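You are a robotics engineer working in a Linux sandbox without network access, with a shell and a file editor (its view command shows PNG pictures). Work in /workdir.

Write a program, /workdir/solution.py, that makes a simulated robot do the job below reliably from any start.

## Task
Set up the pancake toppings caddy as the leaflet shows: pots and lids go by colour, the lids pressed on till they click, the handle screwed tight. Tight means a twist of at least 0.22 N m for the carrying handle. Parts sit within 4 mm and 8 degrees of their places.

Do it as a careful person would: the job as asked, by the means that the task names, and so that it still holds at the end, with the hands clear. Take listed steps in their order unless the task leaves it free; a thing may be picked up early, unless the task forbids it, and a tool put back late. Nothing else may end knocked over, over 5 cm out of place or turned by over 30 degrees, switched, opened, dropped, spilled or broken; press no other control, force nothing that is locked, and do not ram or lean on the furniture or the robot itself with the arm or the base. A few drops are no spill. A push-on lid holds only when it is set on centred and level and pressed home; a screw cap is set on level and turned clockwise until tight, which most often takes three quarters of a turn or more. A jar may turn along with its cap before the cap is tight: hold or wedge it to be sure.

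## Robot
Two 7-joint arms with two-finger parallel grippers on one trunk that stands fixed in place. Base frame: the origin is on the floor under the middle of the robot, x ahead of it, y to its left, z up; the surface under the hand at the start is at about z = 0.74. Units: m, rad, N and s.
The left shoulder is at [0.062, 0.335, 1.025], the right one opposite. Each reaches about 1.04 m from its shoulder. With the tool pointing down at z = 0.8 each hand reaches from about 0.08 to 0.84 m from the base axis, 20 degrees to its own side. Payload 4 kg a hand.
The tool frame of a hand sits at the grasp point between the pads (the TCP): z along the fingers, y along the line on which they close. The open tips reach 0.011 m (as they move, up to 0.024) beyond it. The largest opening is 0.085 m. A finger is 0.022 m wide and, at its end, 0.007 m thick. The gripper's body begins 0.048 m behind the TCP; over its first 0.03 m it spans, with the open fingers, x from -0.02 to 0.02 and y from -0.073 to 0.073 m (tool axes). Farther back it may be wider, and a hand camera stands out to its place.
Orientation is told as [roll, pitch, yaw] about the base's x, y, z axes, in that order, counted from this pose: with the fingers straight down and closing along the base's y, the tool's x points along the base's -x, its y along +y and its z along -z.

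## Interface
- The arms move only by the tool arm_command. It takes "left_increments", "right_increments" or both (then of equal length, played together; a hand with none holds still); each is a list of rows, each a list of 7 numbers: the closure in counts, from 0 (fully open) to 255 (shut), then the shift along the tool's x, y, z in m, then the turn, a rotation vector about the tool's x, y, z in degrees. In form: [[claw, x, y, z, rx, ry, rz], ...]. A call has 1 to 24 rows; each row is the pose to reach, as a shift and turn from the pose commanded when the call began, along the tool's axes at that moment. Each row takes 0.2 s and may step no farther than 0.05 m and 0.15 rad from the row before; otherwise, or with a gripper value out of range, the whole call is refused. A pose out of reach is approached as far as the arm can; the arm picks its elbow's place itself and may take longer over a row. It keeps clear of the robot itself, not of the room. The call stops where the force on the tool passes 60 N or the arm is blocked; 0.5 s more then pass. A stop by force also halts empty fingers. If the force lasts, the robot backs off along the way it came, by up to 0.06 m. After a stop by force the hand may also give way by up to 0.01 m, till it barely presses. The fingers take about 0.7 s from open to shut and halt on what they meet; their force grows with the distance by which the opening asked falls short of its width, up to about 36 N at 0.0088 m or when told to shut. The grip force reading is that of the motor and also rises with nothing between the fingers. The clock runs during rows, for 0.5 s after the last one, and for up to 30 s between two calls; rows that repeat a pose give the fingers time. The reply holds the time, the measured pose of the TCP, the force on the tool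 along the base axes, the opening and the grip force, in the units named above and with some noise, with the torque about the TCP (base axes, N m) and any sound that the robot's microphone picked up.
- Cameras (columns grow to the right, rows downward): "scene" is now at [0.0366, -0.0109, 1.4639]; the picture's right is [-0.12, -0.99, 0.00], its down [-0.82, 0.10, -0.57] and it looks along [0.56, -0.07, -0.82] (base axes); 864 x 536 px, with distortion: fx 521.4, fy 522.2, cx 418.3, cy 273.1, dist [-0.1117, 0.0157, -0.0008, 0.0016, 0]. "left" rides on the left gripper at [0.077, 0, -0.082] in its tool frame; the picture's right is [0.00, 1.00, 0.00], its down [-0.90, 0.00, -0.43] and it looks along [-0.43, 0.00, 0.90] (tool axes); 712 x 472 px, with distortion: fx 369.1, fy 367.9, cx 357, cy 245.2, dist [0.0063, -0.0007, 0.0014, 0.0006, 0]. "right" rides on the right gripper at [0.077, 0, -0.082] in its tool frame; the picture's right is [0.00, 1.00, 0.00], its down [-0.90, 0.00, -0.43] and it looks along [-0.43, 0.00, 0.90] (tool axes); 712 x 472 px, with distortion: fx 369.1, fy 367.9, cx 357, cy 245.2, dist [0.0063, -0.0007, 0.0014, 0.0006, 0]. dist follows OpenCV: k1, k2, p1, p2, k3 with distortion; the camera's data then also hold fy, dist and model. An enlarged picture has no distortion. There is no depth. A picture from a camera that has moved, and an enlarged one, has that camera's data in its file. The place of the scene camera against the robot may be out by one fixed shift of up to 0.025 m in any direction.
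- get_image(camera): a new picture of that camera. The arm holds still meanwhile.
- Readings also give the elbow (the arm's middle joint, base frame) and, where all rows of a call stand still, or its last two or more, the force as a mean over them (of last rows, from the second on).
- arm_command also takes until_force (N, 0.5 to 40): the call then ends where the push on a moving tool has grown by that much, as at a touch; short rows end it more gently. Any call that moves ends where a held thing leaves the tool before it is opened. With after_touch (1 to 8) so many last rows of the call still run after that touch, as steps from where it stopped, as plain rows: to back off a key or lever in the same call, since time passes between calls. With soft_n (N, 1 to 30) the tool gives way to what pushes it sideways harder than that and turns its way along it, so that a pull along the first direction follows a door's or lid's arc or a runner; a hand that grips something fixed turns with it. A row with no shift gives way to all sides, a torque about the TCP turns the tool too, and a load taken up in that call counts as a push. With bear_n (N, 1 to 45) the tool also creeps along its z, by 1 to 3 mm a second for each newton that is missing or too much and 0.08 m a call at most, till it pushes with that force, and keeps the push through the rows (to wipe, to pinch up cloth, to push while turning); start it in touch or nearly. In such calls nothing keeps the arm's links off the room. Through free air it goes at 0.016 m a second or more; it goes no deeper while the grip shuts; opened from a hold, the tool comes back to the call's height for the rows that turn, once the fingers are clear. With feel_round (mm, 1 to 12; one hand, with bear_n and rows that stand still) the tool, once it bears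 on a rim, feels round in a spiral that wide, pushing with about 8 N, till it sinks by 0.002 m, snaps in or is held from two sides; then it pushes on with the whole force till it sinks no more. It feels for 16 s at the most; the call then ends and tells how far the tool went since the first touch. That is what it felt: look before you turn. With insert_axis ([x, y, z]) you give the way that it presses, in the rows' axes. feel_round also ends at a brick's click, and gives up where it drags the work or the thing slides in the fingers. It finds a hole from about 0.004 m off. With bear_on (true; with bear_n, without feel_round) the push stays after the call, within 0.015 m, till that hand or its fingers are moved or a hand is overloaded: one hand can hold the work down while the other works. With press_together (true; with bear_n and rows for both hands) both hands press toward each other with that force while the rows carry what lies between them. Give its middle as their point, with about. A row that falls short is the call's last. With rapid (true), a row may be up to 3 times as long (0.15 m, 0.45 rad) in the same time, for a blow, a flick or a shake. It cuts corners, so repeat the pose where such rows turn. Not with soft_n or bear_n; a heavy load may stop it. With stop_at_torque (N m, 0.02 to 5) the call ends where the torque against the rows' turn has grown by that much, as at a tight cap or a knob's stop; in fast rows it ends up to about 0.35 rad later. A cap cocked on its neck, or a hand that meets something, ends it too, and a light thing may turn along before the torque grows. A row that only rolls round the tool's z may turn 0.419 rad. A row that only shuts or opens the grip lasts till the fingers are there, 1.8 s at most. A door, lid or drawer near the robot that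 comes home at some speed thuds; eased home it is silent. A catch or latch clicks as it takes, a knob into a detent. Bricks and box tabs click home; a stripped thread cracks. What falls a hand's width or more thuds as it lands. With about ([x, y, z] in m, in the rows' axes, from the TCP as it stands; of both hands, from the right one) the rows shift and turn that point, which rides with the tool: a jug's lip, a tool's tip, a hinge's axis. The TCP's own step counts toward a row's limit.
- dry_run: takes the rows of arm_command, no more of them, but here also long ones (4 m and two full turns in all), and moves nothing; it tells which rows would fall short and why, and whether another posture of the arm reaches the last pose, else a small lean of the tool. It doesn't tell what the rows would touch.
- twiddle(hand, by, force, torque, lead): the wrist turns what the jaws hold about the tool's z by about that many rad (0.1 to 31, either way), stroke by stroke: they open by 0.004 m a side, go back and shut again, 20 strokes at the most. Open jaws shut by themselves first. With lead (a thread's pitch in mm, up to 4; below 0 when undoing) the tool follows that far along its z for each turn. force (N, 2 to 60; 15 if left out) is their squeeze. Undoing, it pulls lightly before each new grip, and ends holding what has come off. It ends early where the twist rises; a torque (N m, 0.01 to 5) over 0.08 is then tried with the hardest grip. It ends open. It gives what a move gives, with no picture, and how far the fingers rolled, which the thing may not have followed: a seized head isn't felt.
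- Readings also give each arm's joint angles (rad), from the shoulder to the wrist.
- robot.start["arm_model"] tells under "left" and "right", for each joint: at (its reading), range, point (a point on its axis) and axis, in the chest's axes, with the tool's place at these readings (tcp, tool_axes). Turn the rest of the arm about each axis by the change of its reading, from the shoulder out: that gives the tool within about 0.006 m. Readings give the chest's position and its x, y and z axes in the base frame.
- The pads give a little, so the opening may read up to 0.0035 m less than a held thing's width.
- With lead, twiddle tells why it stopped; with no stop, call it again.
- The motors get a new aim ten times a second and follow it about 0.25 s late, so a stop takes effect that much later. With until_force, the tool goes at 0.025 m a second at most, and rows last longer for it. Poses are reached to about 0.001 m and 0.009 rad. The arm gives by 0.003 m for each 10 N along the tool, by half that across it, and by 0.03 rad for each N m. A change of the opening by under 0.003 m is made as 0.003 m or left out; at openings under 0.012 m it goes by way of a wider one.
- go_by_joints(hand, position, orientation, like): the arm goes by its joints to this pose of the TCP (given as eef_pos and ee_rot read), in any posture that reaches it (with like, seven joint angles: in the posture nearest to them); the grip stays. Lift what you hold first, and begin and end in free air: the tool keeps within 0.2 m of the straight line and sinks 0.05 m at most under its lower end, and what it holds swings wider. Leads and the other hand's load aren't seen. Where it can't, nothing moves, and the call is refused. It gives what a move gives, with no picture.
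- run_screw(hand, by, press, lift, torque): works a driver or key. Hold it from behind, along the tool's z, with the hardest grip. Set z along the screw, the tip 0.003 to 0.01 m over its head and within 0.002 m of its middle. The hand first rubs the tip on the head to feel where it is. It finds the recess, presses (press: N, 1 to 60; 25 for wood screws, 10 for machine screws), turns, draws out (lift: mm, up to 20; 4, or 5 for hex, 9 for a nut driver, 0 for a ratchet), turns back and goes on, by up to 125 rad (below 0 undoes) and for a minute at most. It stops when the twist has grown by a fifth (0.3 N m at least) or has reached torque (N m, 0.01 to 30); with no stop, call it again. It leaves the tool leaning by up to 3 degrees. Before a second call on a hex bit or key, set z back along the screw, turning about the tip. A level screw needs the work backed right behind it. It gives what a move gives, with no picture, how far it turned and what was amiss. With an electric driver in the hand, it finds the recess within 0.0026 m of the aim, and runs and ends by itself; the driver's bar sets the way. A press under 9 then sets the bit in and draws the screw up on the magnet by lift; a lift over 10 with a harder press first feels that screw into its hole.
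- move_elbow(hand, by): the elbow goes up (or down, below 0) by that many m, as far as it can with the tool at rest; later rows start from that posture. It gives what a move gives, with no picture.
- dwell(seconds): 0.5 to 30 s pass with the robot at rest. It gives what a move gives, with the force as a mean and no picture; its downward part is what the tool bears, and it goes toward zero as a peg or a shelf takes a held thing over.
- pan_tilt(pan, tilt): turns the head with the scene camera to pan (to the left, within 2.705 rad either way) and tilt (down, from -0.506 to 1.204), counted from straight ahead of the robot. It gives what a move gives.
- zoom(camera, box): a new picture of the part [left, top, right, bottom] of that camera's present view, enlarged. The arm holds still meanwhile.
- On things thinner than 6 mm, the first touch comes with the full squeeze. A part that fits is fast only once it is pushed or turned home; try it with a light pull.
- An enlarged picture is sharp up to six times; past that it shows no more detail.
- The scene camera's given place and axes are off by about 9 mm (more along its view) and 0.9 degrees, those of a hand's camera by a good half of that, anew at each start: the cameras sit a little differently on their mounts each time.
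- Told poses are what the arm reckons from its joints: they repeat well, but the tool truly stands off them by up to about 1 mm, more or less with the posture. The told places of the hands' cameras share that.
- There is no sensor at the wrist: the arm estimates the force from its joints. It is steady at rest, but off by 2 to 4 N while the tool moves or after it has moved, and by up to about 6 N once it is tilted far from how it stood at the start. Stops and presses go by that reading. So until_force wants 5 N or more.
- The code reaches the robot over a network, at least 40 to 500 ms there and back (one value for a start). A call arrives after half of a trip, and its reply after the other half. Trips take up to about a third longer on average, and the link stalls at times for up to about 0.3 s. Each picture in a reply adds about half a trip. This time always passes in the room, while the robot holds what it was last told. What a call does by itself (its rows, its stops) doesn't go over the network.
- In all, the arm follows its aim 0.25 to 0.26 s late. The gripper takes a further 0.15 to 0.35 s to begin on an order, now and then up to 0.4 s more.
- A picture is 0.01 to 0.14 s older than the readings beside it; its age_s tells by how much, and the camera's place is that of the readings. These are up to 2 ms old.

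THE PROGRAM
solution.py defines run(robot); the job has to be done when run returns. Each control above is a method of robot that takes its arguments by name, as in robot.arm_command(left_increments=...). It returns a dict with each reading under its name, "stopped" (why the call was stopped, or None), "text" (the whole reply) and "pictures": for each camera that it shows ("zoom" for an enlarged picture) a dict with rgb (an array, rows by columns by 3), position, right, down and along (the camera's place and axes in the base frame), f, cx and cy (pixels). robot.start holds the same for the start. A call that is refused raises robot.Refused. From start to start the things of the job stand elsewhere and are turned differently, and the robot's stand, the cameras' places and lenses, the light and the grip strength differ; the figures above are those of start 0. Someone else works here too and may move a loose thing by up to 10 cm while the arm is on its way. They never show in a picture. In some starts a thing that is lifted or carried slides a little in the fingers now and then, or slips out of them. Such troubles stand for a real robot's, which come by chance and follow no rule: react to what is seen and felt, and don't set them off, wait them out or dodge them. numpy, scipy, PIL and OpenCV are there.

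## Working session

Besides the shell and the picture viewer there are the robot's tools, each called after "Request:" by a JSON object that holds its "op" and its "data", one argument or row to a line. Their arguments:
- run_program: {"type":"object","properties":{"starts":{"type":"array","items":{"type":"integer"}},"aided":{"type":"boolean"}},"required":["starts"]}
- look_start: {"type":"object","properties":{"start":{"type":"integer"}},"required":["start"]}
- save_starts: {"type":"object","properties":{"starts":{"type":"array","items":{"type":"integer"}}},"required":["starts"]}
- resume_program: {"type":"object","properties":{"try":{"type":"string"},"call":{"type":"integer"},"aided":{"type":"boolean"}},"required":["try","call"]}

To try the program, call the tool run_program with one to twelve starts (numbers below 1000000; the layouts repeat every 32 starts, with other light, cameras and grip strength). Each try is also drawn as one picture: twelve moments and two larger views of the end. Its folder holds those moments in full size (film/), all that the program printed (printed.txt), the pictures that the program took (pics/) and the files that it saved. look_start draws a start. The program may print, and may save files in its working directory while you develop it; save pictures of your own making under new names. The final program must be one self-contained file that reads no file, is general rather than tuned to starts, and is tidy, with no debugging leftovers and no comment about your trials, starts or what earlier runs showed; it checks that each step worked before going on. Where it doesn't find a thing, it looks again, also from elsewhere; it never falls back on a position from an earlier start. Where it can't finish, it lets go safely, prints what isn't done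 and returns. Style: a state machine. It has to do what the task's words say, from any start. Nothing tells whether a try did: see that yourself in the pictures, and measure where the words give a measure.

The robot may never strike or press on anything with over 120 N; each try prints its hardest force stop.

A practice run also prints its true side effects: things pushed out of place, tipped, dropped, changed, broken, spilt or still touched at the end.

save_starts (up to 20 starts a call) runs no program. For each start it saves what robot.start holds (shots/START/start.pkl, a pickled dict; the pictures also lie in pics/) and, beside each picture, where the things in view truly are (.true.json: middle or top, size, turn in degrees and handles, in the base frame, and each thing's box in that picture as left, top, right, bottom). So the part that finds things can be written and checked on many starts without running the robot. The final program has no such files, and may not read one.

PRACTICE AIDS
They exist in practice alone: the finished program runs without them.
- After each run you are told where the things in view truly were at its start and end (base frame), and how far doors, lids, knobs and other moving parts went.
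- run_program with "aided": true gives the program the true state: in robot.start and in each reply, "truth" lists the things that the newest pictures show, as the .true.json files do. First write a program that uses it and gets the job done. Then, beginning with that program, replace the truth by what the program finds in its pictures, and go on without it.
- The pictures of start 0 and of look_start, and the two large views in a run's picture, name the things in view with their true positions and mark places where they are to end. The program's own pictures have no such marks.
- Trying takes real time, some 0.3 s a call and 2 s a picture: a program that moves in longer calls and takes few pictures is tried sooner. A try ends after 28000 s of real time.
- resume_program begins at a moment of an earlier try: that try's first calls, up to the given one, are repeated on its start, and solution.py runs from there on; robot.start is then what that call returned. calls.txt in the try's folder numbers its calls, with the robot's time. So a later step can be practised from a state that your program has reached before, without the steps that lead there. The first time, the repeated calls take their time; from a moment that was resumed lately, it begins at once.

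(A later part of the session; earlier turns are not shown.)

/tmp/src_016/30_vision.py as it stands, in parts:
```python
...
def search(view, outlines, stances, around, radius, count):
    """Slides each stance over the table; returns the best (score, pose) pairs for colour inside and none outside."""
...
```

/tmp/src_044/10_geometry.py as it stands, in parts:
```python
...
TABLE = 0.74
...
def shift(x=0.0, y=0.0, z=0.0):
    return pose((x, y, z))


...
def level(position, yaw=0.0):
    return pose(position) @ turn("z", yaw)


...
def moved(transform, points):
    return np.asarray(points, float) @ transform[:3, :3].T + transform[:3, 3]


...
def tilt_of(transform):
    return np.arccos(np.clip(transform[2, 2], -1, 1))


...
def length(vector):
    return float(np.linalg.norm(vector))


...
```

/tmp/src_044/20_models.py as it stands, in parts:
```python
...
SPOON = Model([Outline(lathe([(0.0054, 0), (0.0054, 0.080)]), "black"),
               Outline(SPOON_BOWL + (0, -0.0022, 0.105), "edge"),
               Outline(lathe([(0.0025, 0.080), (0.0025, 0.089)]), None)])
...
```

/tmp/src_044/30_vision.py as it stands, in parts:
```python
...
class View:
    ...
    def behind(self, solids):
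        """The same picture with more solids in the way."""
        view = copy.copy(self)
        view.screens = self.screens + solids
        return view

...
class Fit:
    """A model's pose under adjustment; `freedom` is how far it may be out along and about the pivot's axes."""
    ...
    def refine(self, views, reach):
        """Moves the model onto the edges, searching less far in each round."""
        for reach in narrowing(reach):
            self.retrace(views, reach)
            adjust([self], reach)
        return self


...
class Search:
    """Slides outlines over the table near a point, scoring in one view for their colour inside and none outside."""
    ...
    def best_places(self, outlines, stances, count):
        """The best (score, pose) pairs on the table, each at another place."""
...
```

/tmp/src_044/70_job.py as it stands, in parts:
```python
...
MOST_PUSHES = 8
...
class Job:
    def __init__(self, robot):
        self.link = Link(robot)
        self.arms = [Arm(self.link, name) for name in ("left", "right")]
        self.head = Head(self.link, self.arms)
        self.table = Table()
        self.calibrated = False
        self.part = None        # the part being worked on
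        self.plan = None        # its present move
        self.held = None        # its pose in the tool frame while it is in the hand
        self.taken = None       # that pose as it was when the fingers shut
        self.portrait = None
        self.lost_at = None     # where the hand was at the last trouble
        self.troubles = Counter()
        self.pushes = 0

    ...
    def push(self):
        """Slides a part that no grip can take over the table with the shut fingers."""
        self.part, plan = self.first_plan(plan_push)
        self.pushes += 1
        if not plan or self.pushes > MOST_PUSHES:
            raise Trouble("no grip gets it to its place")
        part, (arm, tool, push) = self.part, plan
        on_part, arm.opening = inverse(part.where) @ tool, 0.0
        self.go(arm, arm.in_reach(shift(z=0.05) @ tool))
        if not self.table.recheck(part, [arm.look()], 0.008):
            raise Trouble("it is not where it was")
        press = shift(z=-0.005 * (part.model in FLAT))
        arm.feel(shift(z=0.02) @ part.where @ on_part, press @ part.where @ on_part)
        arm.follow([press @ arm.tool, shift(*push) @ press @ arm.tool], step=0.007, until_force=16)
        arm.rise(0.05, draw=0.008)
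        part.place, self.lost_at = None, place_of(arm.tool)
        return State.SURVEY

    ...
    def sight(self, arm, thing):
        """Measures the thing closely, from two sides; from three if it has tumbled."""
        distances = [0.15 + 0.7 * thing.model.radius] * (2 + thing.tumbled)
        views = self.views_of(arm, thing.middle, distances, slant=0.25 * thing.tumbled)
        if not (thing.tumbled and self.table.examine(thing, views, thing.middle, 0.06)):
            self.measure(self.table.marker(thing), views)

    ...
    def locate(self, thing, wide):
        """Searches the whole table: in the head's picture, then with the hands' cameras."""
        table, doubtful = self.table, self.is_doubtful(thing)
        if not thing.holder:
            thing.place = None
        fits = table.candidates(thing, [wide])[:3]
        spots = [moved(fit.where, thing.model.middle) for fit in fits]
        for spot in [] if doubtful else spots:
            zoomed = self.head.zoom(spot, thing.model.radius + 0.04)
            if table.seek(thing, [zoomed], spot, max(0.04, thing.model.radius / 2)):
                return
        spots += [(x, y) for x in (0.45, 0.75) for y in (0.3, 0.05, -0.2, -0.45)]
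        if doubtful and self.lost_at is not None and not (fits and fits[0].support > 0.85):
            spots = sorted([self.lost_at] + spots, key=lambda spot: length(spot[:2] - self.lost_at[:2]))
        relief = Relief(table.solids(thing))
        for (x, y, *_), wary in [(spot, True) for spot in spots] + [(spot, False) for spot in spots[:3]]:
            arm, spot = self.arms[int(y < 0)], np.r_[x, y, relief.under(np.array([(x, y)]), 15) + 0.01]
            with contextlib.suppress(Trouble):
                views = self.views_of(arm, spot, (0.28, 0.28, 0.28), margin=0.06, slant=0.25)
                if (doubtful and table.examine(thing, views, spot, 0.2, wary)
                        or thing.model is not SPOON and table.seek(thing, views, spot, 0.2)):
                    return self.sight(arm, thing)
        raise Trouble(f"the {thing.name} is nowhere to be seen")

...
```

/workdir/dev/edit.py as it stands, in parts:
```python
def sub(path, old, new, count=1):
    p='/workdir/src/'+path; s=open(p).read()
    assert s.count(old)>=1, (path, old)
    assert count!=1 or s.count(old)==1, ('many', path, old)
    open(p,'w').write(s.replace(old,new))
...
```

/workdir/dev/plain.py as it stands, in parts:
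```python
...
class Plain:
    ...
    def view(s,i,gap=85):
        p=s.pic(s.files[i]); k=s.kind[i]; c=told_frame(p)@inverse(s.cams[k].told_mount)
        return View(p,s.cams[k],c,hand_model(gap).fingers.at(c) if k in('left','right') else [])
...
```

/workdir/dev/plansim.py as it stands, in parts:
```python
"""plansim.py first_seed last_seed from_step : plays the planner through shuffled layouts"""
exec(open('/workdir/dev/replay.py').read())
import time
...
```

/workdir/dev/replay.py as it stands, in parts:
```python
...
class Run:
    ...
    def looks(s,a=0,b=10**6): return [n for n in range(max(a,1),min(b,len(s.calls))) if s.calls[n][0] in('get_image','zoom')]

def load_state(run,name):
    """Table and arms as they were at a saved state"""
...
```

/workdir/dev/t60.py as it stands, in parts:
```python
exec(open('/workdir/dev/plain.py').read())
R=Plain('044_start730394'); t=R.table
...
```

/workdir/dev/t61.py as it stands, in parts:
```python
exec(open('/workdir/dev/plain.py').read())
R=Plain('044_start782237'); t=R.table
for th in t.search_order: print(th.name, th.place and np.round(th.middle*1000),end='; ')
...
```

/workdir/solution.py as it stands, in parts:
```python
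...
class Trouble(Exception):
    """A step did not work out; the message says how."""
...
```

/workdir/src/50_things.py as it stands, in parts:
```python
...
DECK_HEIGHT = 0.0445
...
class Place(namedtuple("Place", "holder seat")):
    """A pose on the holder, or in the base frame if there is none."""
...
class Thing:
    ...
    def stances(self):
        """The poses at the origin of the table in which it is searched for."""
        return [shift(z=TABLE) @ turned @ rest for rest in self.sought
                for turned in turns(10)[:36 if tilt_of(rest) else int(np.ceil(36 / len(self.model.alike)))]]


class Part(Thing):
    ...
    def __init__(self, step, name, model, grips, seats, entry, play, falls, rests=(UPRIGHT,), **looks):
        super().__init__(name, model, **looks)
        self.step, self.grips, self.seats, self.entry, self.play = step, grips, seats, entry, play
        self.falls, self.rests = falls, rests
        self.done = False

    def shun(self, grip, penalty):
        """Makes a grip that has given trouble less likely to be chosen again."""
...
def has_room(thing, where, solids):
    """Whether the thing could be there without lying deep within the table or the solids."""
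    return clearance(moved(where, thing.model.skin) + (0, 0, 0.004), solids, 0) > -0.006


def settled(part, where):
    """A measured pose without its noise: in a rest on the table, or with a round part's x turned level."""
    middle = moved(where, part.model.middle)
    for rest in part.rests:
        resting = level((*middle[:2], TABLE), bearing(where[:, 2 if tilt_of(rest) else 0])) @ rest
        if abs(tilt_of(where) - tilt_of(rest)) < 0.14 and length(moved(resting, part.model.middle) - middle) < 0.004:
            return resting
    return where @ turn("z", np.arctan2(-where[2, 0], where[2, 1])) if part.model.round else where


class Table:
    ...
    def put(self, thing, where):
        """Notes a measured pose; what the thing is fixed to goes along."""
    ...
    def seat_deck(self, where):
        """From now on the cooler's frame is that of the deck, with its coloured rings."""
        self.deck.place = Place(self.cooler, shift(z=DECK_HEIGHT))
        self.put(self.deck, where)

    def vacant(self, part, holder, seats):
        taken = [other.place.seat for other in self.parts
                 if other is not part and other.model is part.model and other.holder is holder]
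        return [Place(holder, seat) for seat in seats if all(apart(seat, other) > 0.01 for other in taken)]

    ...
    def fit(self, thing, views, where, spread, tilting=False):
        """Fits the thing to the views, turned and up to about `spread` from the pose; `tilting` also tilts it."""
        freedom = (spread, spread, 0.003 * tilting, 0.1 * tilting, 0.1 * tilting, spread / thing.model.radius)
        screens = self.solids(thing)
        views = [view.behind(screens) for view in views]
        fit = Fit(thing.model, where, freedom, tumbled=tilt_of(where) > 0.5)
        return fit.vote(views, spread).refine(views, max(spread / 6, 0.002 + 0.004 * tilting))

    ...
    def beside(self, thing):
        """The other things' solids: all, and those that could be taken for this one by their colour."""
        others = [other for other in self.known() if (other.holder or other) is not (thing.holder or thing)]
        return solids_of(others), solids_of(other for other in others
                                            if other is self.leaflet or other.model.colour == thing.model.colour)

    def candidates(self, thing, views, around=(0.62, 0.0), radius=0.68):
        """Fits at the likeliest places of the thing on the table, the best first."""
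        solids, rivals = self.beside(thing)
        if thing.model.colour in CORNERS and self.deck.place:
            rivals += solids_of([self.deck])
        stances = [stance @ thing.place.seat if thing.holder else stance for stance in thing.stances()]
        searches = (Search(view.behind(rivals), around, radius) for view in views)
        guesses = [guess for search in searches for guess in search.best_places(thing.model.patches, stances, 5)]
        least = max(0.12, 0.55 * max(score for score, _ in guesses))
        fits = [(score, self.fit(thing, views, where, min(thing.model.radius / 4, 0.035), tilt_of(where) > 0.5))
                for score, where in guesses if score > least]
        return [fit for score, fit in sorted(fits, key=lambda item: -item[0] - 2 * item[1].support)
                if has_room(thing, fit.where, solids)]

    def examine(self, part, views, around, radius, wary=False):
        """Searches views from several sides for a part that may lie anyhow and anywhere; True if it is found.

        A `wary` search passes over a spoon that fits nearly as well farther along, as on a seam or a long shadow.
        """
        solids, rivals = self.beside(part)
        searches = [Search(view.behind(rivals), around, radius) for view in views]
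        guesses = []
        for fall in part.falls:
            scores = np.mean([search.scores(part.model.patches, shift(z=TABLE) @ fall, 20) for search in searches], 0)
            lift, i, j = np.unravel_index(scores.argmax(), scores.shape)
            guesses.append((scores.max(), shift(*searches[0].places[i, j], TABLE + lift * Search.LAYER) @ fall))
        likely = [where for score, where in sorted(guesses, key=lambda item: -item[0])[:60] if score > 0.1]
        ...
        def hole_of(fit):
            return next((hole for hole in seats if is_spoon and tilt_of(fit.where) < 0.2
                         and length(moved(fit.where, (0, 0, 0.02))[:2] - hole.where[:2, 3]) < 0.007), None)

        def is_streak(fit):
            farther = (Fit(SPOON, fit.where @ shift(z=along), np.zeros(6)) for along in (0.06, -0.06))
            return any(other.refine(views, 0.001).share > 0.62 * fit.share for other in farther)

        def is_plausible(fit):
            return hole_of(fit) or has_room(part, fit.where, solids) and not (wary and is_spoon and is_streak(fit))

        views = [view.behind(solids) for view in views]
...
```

View /tmp/a.png

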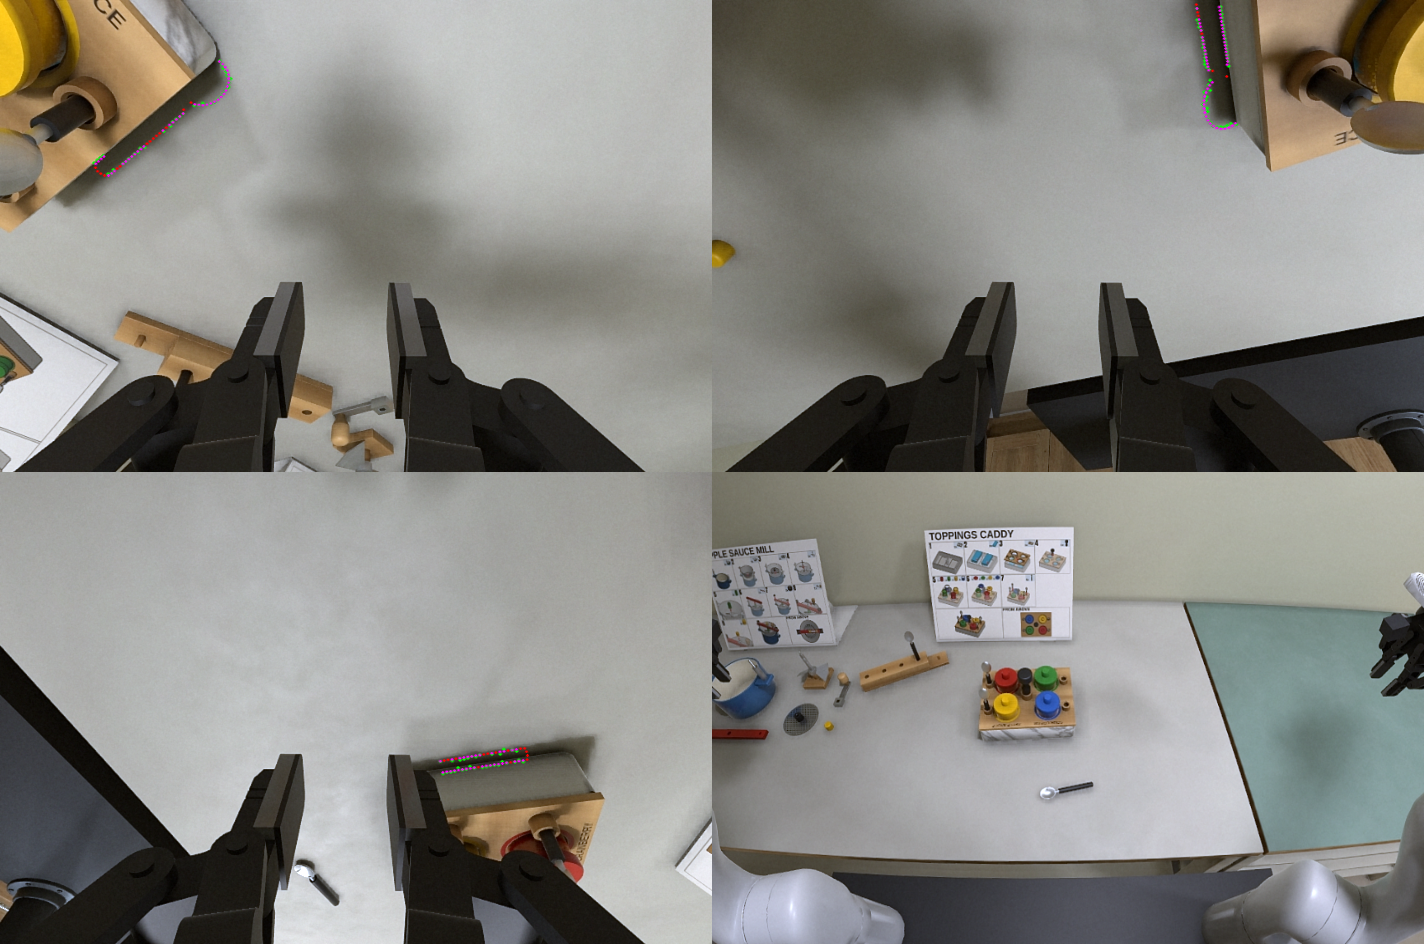

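```bash
cd /workdir; python3 - <<'E'
exec(open('dev/edit.py').read())
sub('50_things.py','''        def is_streak(fit):
            farther = (Fit(SPOON, fit.where @ shift(z=along), np.zeros(6)) for along in (0.06, -0.06))
            return any(other.refine(views, 0.001).share > 0.62 * fit.share for other in farther)

        def is_plausible(fit):
            return hole_of(fit) or has_room(part, fit.where, solids) and not (wary and is_spoon and is_streak(fit))
''','''        def is_plausible(fit):
            return hole_of(fit) or has_room(part, fit.where, solids) and not (wary and is_streak(part, fit, views))
''')
sub('50_things.py','''        A `wary` search passes over a spoon that fits nearly as well farther along, as on a seam or a long shadow.
''','''        A `wary` search passes over what looks like a mere streak.
''')
sub('50_things.py','''def settled(part, where):''','''def is_streak(thing, fit, views):
    """Whether it is a spoon that fits nearly as well farther along, as on a seam or a long shadow."""
    farther = (Fit(SPOON, fit.where @ shift(z=along), np.zeros(6)) for along in (0.06, -0.06))
    return thing.model is SPOON and any(other.refine(views, 0.001).share > 0.62 * fit.share for other in farther)


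def settled(part, where):''')
sub('50_things.py','''        guesses = [guess for search in searches for guess in search.best_places(thing.model.patches, stances, 5)]
''','''        count = 50 if thing.model is SPOON else 5
        guesses = [guess for search in searches for guess in search.best_places(thing.model.patches, stances, count)]
''')
sub('50_things.py','''                if has_room(thing, fit.where, solids)]
''','''                if has_room(thing, fit.where, solids) and not is_streak(thing, fit, views)]
''')
sub('70_job.py','''        self.troubles = Counter()
''','''        self.dead_ends = []     # where a part seemed to lie that could be neither taken nor pushed
        self.troubles = Counter()
''')
sub('70_job.py','''        if not plan or self.pushes > MOST_PUSHES:
''','''        if not plan or self.pushes > MOST_PUSHES:
            self.dead_ends.append(self.part.middle)
''')
sub('70_job.py','''                    return self.sight(arm, thing)
''','''                    if not (wary and any(length(thing.middle - end) < 0.05 for end in self.dead_ends)):
                        return self.sight(arm, thing)
                    thing.place = None
''')
E
grep -l "^.*spoon.*left the tool\|spoon.*slipped" runs/*/printed.txt | head -20
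cat > dev/t62.py <<'E'
exec(open('/workdir/dev/plain.py').read())
def prep(name,cool,deck):
    R=Plain(name); t=R.table
    t.put(t.cooler,level((*cool[:2],TABLE),np.radians(cool[2])))
    for p in t.parts[:-4]:
        p.place=t.vacant(p,t.cooler,p.seats)[0]; p.done=True
        if p is t.deck: t.seat_deck(level((*cool[:2],TABLE+DECK_HEIGHT),np.radians(deck)))
    return R,t
R,t=prep('044_start782237',(0.554,0.062,-87),93)
sp=t.parts[-4:]
for p,seat in zip(sp[:3],[sp[0].seats[i] for i in (0,1,2)]): p.place=Place(t.cooler,seat); p.done=True
p=sp[3]; p.place=None
for i in (127,151,168):
    t0=time.time(); fits=t.candidates(p,[R.view(i)])
    print(i,'%.1fs'%(time.time()-t0),[(tuple(int(x) for x in moved(f.where,SPOON.middle)[:2]*1000),round(float(f.support),2),int(f.matched)) for f in fits])
    g=Search(R.view(i).behind(t.beside(p)[1]),(0.62,0),0.68).best_places(SPOON.patches,p.stances(),50)
    print('   ',[(round(float(s),2),*[int(x) for x in moved(w,SPOON.middle)[:2]*100]) for s,w in g])
E
python3 dev/t62.py
```

```text
runs/015_start0/printed.txt
runs/016_start2/printed.txt
runs/023_start79/printed.txt
runs/028_start203/printed.txt
runs/030_start199/printed.txt
runs/031_start16/printed.txt
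runs/040_start2060/printed.txt
runs/044_start690111/printed.txt
runs/044_start782237/printed.txt
127 1.0s []
    [(0.77, 73, 40), (0.77, 78, 42), (0.62, 26, -46), (0.59, 90, -45), (0.58, 95, -46), (0.56, 29, -46), (0.55, 86, -45), (0.55, 77, -45), (0.55, 59, -46), (0.55, 73, -45), (0.54, 53, -45), (0.53, 36, -46), (0.53, 69, -45), (0.53, 32, -45), (0.53, 80, -46), (0.52, 50, -45), (0.52, 66, -45), (0.51, 62, -46), (0.51, 40, -46), (0.5, 47, -45), (0.49, 43, -46), (0.49, 83, -45), (0.47, 71, 38), (0.46, 80, 44), (0.39, 34, -2), (0.39, 64, 5), (0.37, 35, -7), (0.37, 61, 0), (0.36, 62, 3), (0.29, 63, -2), (0.28, 62, 14), (0.27, 61, 10), (0.25, 67, 6), (0.24, 33, 0), (0.24, 35, -10), (0.24, 61, 6), (0.22, 57, 6), (0.21, 68, 38), (0.21, 63, 10), (0.21, 59, 1), (0.21, 83, 44), (0.21, 75, 42), (0.21, 64, 59), (0.2, 71, 35), (0.19, 60, -3), (0.19, 64, 17), (0.19, 80, 47), (0.19, 59, 60), (0.19, 54, 3), (0.18, 73, 34)]
151 1.0s [((343, -33), 0.98, 43), ((350, -75), 0.45, 20)]
    [(0.61, 26, -46), (0.58, 90, -45), (0.57, 95, -46), (0.55, 77, -46), (0.55, 30, -46), (0.55, 86, -45), (0.54, 74, -45), (0.54, 58, -46), (0.54, 71, -46), (0.53, 53, -45), (0.53, 67, -45), (0.52, 80, -45), (0.52, 36, -46), (0.52, 50, -45), (0.5, 42, -46), (0.5, 64, -46), (0.5, 33, -46), (0.49, 61, -45), (0.49, 84, -46), (0.49, 47, -46), (0.49, 39, -45), (0.4, 64, 5), (0.39, 34, -2), (0.38, 35, -7), (0.38, 61, 0), (0.37, 62, 3), (0.28, 63, -2), (0.27, 62, 14), (0.26, 61, 10), (0.26, 67, 6), (0.25, 35, -10), (0.24, 33, 0), (0.24, 61, 6), (0.22, 57, 6), (0.21, 63, 10), (0.21, 59, 1), (0.2, 64, 59), (0.2, 60, -3), (0.19, 59, 60), (0.19, 54, 3), (0.18, 64, 17), (0.18, 53, 1), (0.18, 66, 9), (0.17, 97, -44), (0.16, 97, -47), (0.16, 51, 0), (0.16, 65, -3), (0.15, 57, 9), (0.15, 59, 14), (0.14, 58, 0)]
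168 1.0s [((343, -32), 0.95, 42), ((350, -75), 0.45, 20)]
    [(0.58, 90, -45), (0.58, 26, -46), (0.57, 95, -46), (0.55, 58, -46), (0.55, 77, -46), (0.55, 86, -45), (0.55, 53, -45), (0.54, 73, -45), (0.53, 30, -46), (0.53, 69, -45), (0.52, 50, -45), (0.52, 66, -45), (0.52, 36, -46), (0.52, 80, -45), (0.51, 62, -46), (0.51, 42, -46), (0.5, 33, -45), (0.5, 47, -46), (0.49, 39, -46), (0.49, 83, -46), (0.39, 34, -2), (0.39, 64, 5), (0.37, 35, -7), (0.37, 61, 0), (0.36, 62, 3), (0.27, 63, -2), (0.27, 62, 14), (0.27, 61, 10), (0.26, 67, 6), (0.24, 35, -10), (0.24, 33, 0), (0.23, 61, 6), (0.22, 57, 6), (0.21, 63, 10), (0.21, 59, 1), (0.2, 64, 59), (0.2, 60, -3), (0.2, 54, 3), (0.19, 64, 17), (0.19, 59, 60), (0.19, 51, 0), (0.18, 66, 9), (0.17, 97, -44), (0.16, 97, -47), (0.15, 65, -3), (0.15, 57, 9), (0.14, 67, 18), (0.14, 58, 0), (0.14, 59, 14), (0.14, 69, 4)]
```

```bash
cd /workdir; python3 - <<'E'
exec(open('dev/edit.py').read())
sub('50_things.py','''        count = 50 if thing.model is SPOON else 5
''','''        count, share = (50, 0.3) if thing.model is SPOON else (5, 0.55)   # a dark seam outscores a spoon all along
''')
sub('50_things.py','''        least = max(0.12, 0.55 * max(score for score, _ in guesses))
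''','''        least = max(0.12, share * max(score for score, _ in guesses))
''')
E
cat > dev/t63.py <<'E'
"""regression: ice pack examine and head's spoon candidates on logged runs"""
exec(open('/workdir/dev/replay.py').read())
kind=sys.argv[1]
for d in sorted(glob.glob('/workdir/runs/0[234]*/log.txt')):
    name=d.split('/')[-2]; log=open(d).read()
    pat=r'^(\d+)\|\d+ +exam %s 0.2 \(([-\d.]+) ([-\d.]+)\) True \(([^)]*)\)'%kind
    for m in list(re.finditer(pat,log,re.M))[:2]:
        try:
            n=int(m[1]); R=Run(name)
            sts=sorted((int(os.path.basename(f).split('_')[1]),os.path.basename(f)[6:-4]) for f in glob.glob(R.d+'/state_*_recover.pkl'))
            st=[s for k,s in sts if k<=n][-1]; t,arms,p=load_state(name,st); p.place=None
            if kind=='spoon':
                i=[i for i in R.looks(0,n) if 'scene' in R.calls[i][2]['pictures']][-1]
                fits=t.candidates(p,[R.view(i)])
                print(name,n,m[4],[(tuple(int(x) for x in moved(f.where,SPOON.middle)[:2]*1000),round(float(f.support),2)) for f in fits[:4]],flush=True)
            else:
                views=[R.view(i) for i in R.looks(0,n+1)[-3:]]
                ok=t.examine(p,views,np.array([float(m[2])/1000,float(m[3])/1000,TABLE]),0.2,True)
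                print(name,n,m[4],'->',ok and (np.round(p.middle*1000,1),round(float(np.degrees(tilt_of(p.where))))),flush=True)
        except Exception as e: print(name,'skip',repr(e)[:60])
E
nproc; export OMP_NUM_THREADS=1 OPENBLAS_NUM_THREADS=1
timeout 300 python3 dev/t63.py "ice pack" > /tmp/r1.txt 2>&1 &
timeout 300 python3 dev/t63.py spoon > /tmp/r2.txt 2>&1 &
timeout 300 python3 dev/plansim.py 20 35 2 > /tmp/r3.txt 2>&1 &
python3 dev/t62.py | grep -v "^   "; wait; cat /tmp/r1.txt /tmp/r2.txt /tmp/r3.txt | cut -c1-200
```

```text
2
127 2.7s [((343, -32), 0.95, 42), ((350, -75), 0.45, 20)]
151 3.2s [((343, -33), 0.98, 43), ((631, -24), 0.56, 10), ((350, -75), 0.45, 20)]
168 3.2s [((343, -32), 0.95, 42), ((631, -26), 0.58, 11), ((350, -75), 0.45, 20)]
023_start70 70 717.7 44.9 757.8 -> (array([717.7,  44.9, 757.7]), 7)
023_start75 97 721.9 16.3 748.5 -> (array([721.8,  16.3, 748.5]), 0)
023_start76 94 645.0 96.6 748.5 -> (array([645. ,  96.6, 748.5]), 0)
028_start203 96 726.2 -9.7 748.5 -> (array([726.2,  -9.7, 748.5]), 0)
028_start205 72 704.1 -30.2 748.5 -> (array([704.1, -30.2, 748.5]), 0)
031_start18 185 751.4 145.6 748.5 -> (array([751.4, 145.6, 748.5]), 0)
031_start18 225 751.3 145.3 748.5 -> (array([751.3, 145.2, 748.5]), 0)
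031_start19 104 723.4 -118.4 748.5 -> (array([ 723.4, -118.4,  748.5]), 0)
031_start19 129 723.6 -118.7 748.5 -> (array([ 723.6, -118.7,  748.5]), 0)
032_start18 97 752.4 165.2 748.5 -> (array([752.4, 165.3, 748.5]), 0)
032_start18 133 752.5 165.2 748.5 -> (array([752.5, 165.2, 748.5]), 0)
039_start26 145 397.4 -76.6 748.5 -> (array([397.4, -76.6, 748.5]), 0)
040_start2050 87 574.1 75.9 762.0 -> (array([574.2,  75.7, 762.1]), 1)
040_start2051 120 594.0 17.2 762.8 -> (array([594.1,  17.3, 762.9]), 1)
040_start2059 77 664.8 89.6 748.5 -> (array([664.8,  89.6, 748.5]), 0)
040_start2059 116 664.8 89.2 748.5 -> (array([664.8,  89.2, 748.5]), 0)
041_start2063 105 691.4 115.3 748.5 -> (array([691.4, 115.3, 748.5]), 0)
041_start2065 112 747.9 17.7 748.5 -> (array([747.9,  17.7, 748.5]), 0)
041_start2067 127 753.0 115.2 748.5 -> (array([753. , 115.2, 748.5]), 0)
022_start35 520 676.6 187.2 745.4 [((677, 188), 1.0), ((945, -557), 1.0), ((409, -560), 0.64), ((470, -560), 0.66)]
022_start35 593 537.5 242.5 745.4 [((537, 242), 0.89), ((534, 239), 0.91), ((375, -560), 0.64), ((437, -560), 0.61)]
022_start37 575 679.2 95.4 745.4 [((680, 96), 0.91), ((481, -608), 0.64), ((544, -16), 0.76), ((572, -607), 0.64)]
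022_start39 518 651.5 131.2 745.4 [((652, 131), 0.95), ((659, 179), 0.85)]
022_start39 562 651.7 131.6 745.4 [((652, 131), 0.95), ((658, 182), 0.84), ((413, -559), 0.66), ((469, 90), 0.77)]
022_start46 626 405.5 -165.9 745.4 [((406, -166), 0.98), ((508, -608), 0.7), ((576, 47), 0.88), ((389, -609), 0.61)]
023_start79 470 390.0 -205.0 745.4 [((453, -559), 0.64), ((390, -207), 0.77), ((788, -557), 0.67), ((421, -559), 0.55)]
028_start203 599 435.8 54.5 756.9 [((560, 260), 0.93), ((428, 50), 0.82), ((463, 62), 0.77), ((400, -559), 0.61)]
028_start203 653 441.6 57.2 750.9 [((560, 260), 0.95), ((959, -559), 0.95), ((527, -558), 0.66), ((466, -558), 0.55)]
028_start206 549 510.8 -207.9 792.4 [((556, -215), 0.89), ((366, -610), 0.64), ((260, -615), 0.5), ((529, -230), 0.49)]
030_start192 102 730.9 226.4 809.3 [((818, 253), 0.82), ((825, 256), 0.73), ((710, -609), 0.63)]
030_start192 176 734.2 276.3 809.3 [((815, 307), 0.77), ((368, -607), 0.66), ((709, -609), 0.63), ((476, -103), 0.67)]
030_start194 102 715.8 162.6 745.4 [((716, 162), 0.84), ((950, -509), 0.82), ((310, -511), 0.62), ((346, -510), 0.57)]
030_start194 143 689.6 381.9 809.3 [((770, 430), 0.82), ((777, 435), 0.74), ((311, -511), 0.64), ((379, -510), 0.62)]
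030_start196 136 727.2 204.6 809.3 [((811, 229), 0.82), ((958, -657), 0.82), ((630, -661), 0.69), ((557, -662), 0.6)]
030_start196 206 727.9 254.8 809.3 [((813, 286), 0.79), ((820, 289), 0.77), ((627, -661), 0.69), ((599, -661), 0.67)]
030_start199 108 697.3 293.1 809.3 [((954, -563), 0.95), ((367, 38), 0.83), ((784, 334), 0.76), ((395, -562), 0.66)]
030_start199 176 697.6 343.3 809.3 [((784, 391), 0.86), ((906, -561), 0.76), ((391, -562), 0.7), ((410, -105), 0.75)]
031_start16 614 459.8 200.4 745.4 [((459, 200), 0.87), ((264, -462), 0.72)]
031_start16 685 460.7 332.5 745.4 [((459, 331), 0.93), ((458, 330), 0.93), ((360, -459), 0.73)]
039_start1031 732 382.3 -95.7 815.3 [((402, -558), 0.66), ((525, -557), 0.65), ((650, -557), 0.67), ((493, -561), 0.6)]
039_start23 584 510.0 -149.0 815.3 [((540, 68), 0.78), ((511, -607), 0.57), ((300, -608), 0.57), ((720, -607), 0.6)]
039_start26 674 612.0 -72.5 815.2 [((955, -511), 1.0), ((680, -81), 0.82), ((264, -511), 0.6), ((619, -510), 0.63)]
040_start2060 522 304.7 217.9 745.4 [((304, 218), 0.98), ((381, 105), 0.88), ((897, -511), 0.6), ((654, -509), 0.6)]
20 21 (561 -6 177) ok {'push handle': 1, 'regrip handle': 2} 94s
21 0 (501 -24 -180) ok {'regrip handle': 2} 33s
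22 1 (454 48 69) ok {'regrip handle': 2, 'regrip spoon': 4, 'lean24 spoon': 3} 59s
23 3 (528 -0 -102) ok {'regrip handle': 1, 'regrip spoon': 4, 'lean24 spoon': 3} 56s
24 4 (415 -202 49) ok {'regrip handle': 1} 27s
25 5 (550 -74 -176) ok {'regrip handle': 1} 28s
```

```bash
cd /workdir; python3 - <<'E'
exec(open('dev/edit.py').read())
sub('70_job.py','''        self.dead_ends = []     # where a part seemed to lie that could be neither taken nor pushed
''','')
sub('70_job.py','''        self.pushes += 1
        if not plan or self.pushes > MOST_PUSHES:
            self.dead_ends.append(self.part.middle)
            raise Trouble("no grip gets it to its place")
''','''        if not plan or self.pushes == MOST_PUSHES:
            self.part.dead_ends.append(self.part.middle)
            raise Trouble("no grip gets it to its place")
        self.pushes += 1
''')
sub('70_job.py','''                    if not (wary and any(length(thing.middle - end) < 0.05 for end in self.dead_ends)):
                        return self.sight(arm, thing)
                    thing.place = None
''','''                    return self.sight(arm, thing)
''')
sub('70_job.py','''        if doubtful and self.lost_at is not None and not (fits and fits[0].support > 0.85):
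            spots = sorted([self.lost_at] + spots, key=lambda spot: length(spot[:2] - self.lost_at[:2]))
''','''        if doubtful and self.lost_at is not None:
            sure = sum(fit.support > 0.85 for fit in fits[:1])
            spots[sure:] = sorted([self.lost_at] + spots[sure:], key=lambda spot: length(spot[:2] - self.lost_at[:2]))
''')
sub('50_things.py','''        self.done = False
''','''        self.done = False
        self.dead_ends = []     # where it seemed to lie and could be neither taken nor pushed
''')
sub('50_things.py','''        A `wary` search passes over what looks like a mere streak.
''','''        A `wary` search passes over a spoon that may be a shadow: a mere streak, or one that has led to a dead end.
''')
sub('50_things.py','''        def is_plausible(fit):
            return hole_of(fit) or has_room(part, fit.where, solids) and not (wary and is_streak(part, fit, views))
''','''        def is_shadow(fit):
            tried = any(length(moved(fit.where, part.model.middle) - end) < 0.05 for end in part.dead_ends)
            return is_spoon and tried or is_streak(part, fit, views)

        def is_plausible(fit):
            return hole_of(fit) or has_room(part, fit.where, solids) and not (wary and is_shadow(fit))
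''')
E
dev/build.sh; awk 'length>120' solution.py | wc -l; diff dev/solution_044.py solution.py
cat > dev/t64.py <<'E'
"""runs Job.locate / push against canned views"""
exec(open('/workdir/dev/t62.py').read().split("for i in (127")[0])
class H:
    def zoom(s,*a): raise AssertionError
job=Job.__new__(Job); job.table=t; job.troubles=Counter({p:1}); job.lost_at=np.array([0.6,-0.03,0.9]); job.head=H()
_,job.arms,_=load_state('041_start2070',os.path.basename(sorted(glob.glob('/workdir/runs/041_start2070/state_*choose*'))[0])[6:-4])
asked=[]
def views_of(arm,spot,*a,**k): asked.append(np.round(spot[:2],2).tolist()); raise Trouble('x')
job.views_of=views_of
try: job.locate(p,R.view(127))
except Trouble as e: print(e)
print(asked)
views=[R.view(i,29) for i in range(137,140)]
print(t.examine(p,views,np.r_[0.45,0.3,TABLE],0.2,True),np.round(p.middle*1000))
job.pushes=0
try: job.push()
except Trouble as e: print(e,p.dead_ends,job.pushes)
p.place=None; print(t.examine(p,views,np.r_[0.45,0.3,TABLE],0.2,True), p.place and np.round(p.middle*1000))
E
export OMP_NUM_THREADS=1 OPENBLAS_NUM_THREADS=1; python3 dev/t60.py > /tmp/t60.txt 2>&1 & python3 dev/t64.py; wait; cut -c1-170 /tmp/t60.txt
python3 -c "
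import random;random.seed(11)
print([random.randrange(200,30000)*32+l for l in [3,5,6,8,9,10,11,12,13,17,20]])"
```

```text
0
1027,1029c1027,1029
< def tipped(model, degrees):
<     """The model's pose when it is tipped over that far and touches the floor, with its middle over the origin."""
<     rotation = turn("z", np.pi / 2) @ turn("x", np.radians(degrees))
---
> def tipped(model, degrees, spin=90):
>     """The model's pose when it is spun, tipped over that far and touches the floor, its middle over the origin."""
>     rotation = turn("y", np.radians(degrees)) @ turn("z", np.radians(spin))
1111a1112
>         self.dead_ends = []     # where it seemed to lie and could be neither taken nor pushed
1118a1120
> ON_EDGE, TOPPLING = tipped(ICE_PACK, 90, spin=0), tipped(ICE_PACK, 55, spin=0)
1121a1124
>     """One that stands on its long edge is taken by its faces and let go leaning, so that it falls flat."""
1123a1127,1130
>     grips += [grip._replace(tool=inverse(ON_EDGE) @ grip.tool, final=False)
>               for grip in grips_from_above(0.017, 0.034, (0, 20, -20), (90, 270), (0, 0.03, -0.03), (0.014, 0.007))]
>     falls = attitudes(ICE_PACK, 24, 48, turns(15)[:12])
>     falls += [heading @ tipped(ICE_PACK, tilt, spin=0) for heading in turns(15) for tilt in (68, 90)]
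1125,1126c1132
<     return [Part(2, "ice pack", ICE_PACK, grips, bays, 0.022, 0.0028, attitudes(ICE_PACK, 24, 48, turns(15)[:12]))
<             for _ in bays]
---
>     return [Part(2, "ice pack", ICE_PACK, grips, bays, 0.022, 0.0028, falls) for _ in bays]
1184a1191,1196
> def is_streak(thing, fit, views):
>     """Whether it is a spoon that fits nearly as well farther along, as on a seam or a long shadow."""
>     farther = (Fit(SPOON, fit.where @ shift(z=along), np.zeros(6)) for along in (0.06, -0.06))
>     return thing.model is SPOON and any(other.refine(views, 0.001).share > 0.62 * fit.share for other in farther)
> 
> 
1321,1322c1333,1335
<         guesses = [guess for search in searches for guess in search.best_places(thing.model.patches, stances, 5)]
<         least = max(0.12, 0.55 * max(score for score, _ in guesses))
---
>         count, share = (50, 0.3) if thing.model is SPOON else (5, 0.55)   # a dark seam outscores a spoon all along
>         guesses = [guess for search in searches for guess in search.best_places(thing.model.patches, stances, count)]
>         least = max(0.12, share * max(score for score, _ in guesses))
1326c1339
<                 if has_room(thing, fit.where, solids)]
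---
>                 if has_room(thing, fit.where, solids) and not is_streak(thing, fit, views)]
1331c1344
<         A `wary` search passes over a spoon that fits nearly as well farther along, as on a seam or a long shadow.
---
>         A `wary` search passes over a spoon that may be a shadow: a mere streak, or one that has led to a dead end.
1349,1351c1362,1364
<         def is_streak(fit):
<             farther = (Fit(SPOON, fit.where @ shift(z=along), np.zeros(6)) for along in (0.06, -0.06))
<             return any(other.refine(views, 0.001).share > 0.62 * fit.share for other in farther)
---
>         def is_shadow(fit):
>             tried = any(length(moved(fit.where, part.model.middle) - end) < 0.05 for end in part.dead_ends)
>             return is_spoon and tried or is_streak(part, fit, views)
1354c1367
<             return hole_of(fit) or has_room(part, fit.where, solids) and not (wary and is_spoon and is_streak(fit))
---
>             return hole_of(fit) or has_room(part, fit.where, solids) and not (wary and is_shadow(fit))
1551a1565,1566
>     if plan.cost == np.inf and part.model is ICE_PACK:
>         plan = cheapest(start, [(holds(Place(None, flat.seat @ TOPPLING)), to_go) for (flat, _), to_go in regrips])
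1825,1826c1840,1841
<         self.pushes += 1
<         if not plan or self.pushes > MOST_PUSHES:
---
>         if not plan or self.pushes == MOST_PUSHES:
>             self.part.dead_ends.append(self.part.middle)
1827a1843
>         self.pushes += 1
2190,2191c2206,2208
<         if doubtful and self.lost_at is not None and not (fits and fits[0].support > 0.85):
<             spots = sorted([self.lost_at] + spots, key=lambda spot: length(spot[:2] - self.lost_at[:2]))
---
>         if doubtful and self.lost_at is not None:
>             sure = sum(fit.support > 0.85 for fit in fits[:1])
>             spots[sure:] = sorted([self.lost_at] + spots[sure:], key=lambda spot: length(spot[:2] - self.lost_at[:2]))
the spoon is nowhere to be seen
[[0.34, -0.03], [0.6, -0.03], [0.44999998807907104, 0.05000000074505806], [0.75, 0.05000000074505806], [0.44999998807907104, -0.20000000298023224], [0.75, -0.20000000298023224], [0.35, -0.08], [0.44999998807907104, 0.30000001192092896], [0.75, 0.30000001192092896], [0.44999998807907104, -0.44999998807907104], [0.75, -0.44999998807907104], [0.34, -0.03], [0.6, -0.03], [0.44999998807907104, 0.05000000074505806]]
True [531. 182. 745.]
no grip gets it to its place [array([0.5312, 0.1823, 0.7454])] 0
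False None
51 True (array([ 683.2, -167.3,  767.3]), np.float64(89.32564684178223), np.float64(-153.18957552013387)) 10s
   0.8015873015873016 202 252
54 True (array([ 682.4, -167.5,  767.2]), np.float64(90.54658823761136), np.float64(26.975518466524008)) 10s
   0.8494983277591973 254 299
63 True (array([ 682.9, -166.8,  767. ]), np.float64(88.23727301641827), np.float64(26.96457755868589)) 11s
   0.6829268292682927 280 410
74 True (array([ 682.1, -167.8,  767.9]), np.float64(91.65530359413471), np.float64(26.81401704357603)) 10s
   0.7873417721518987 311 395
7s
9.317944973515317 right 0.017 0.007 y117/l2 [ 696. -194.  800.] room 0.004839923616460906 goal [363. -86. 762.] 54.99999999999999 y-150/l35 False
[((696, -193, 869), 'y117/l2'), ((676, -204, 869), 'y122/l1'), ((655, -213, 869), 'y127/l2'), ((635, -222, 869), 'y132/l4'), ((613, -229, 869), 'y138/l6'), ((592, -235, 8
held replan True
from goal True
[480739, 914181, 593350, 904872, 825545, 494666, 480171, 538892, 902989, 622321, 205524]
```

```bash
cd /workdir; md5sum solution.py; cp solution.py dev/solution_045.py
```

```text
48b1a18378349158a7ff64235a1a528c  solution.py
```

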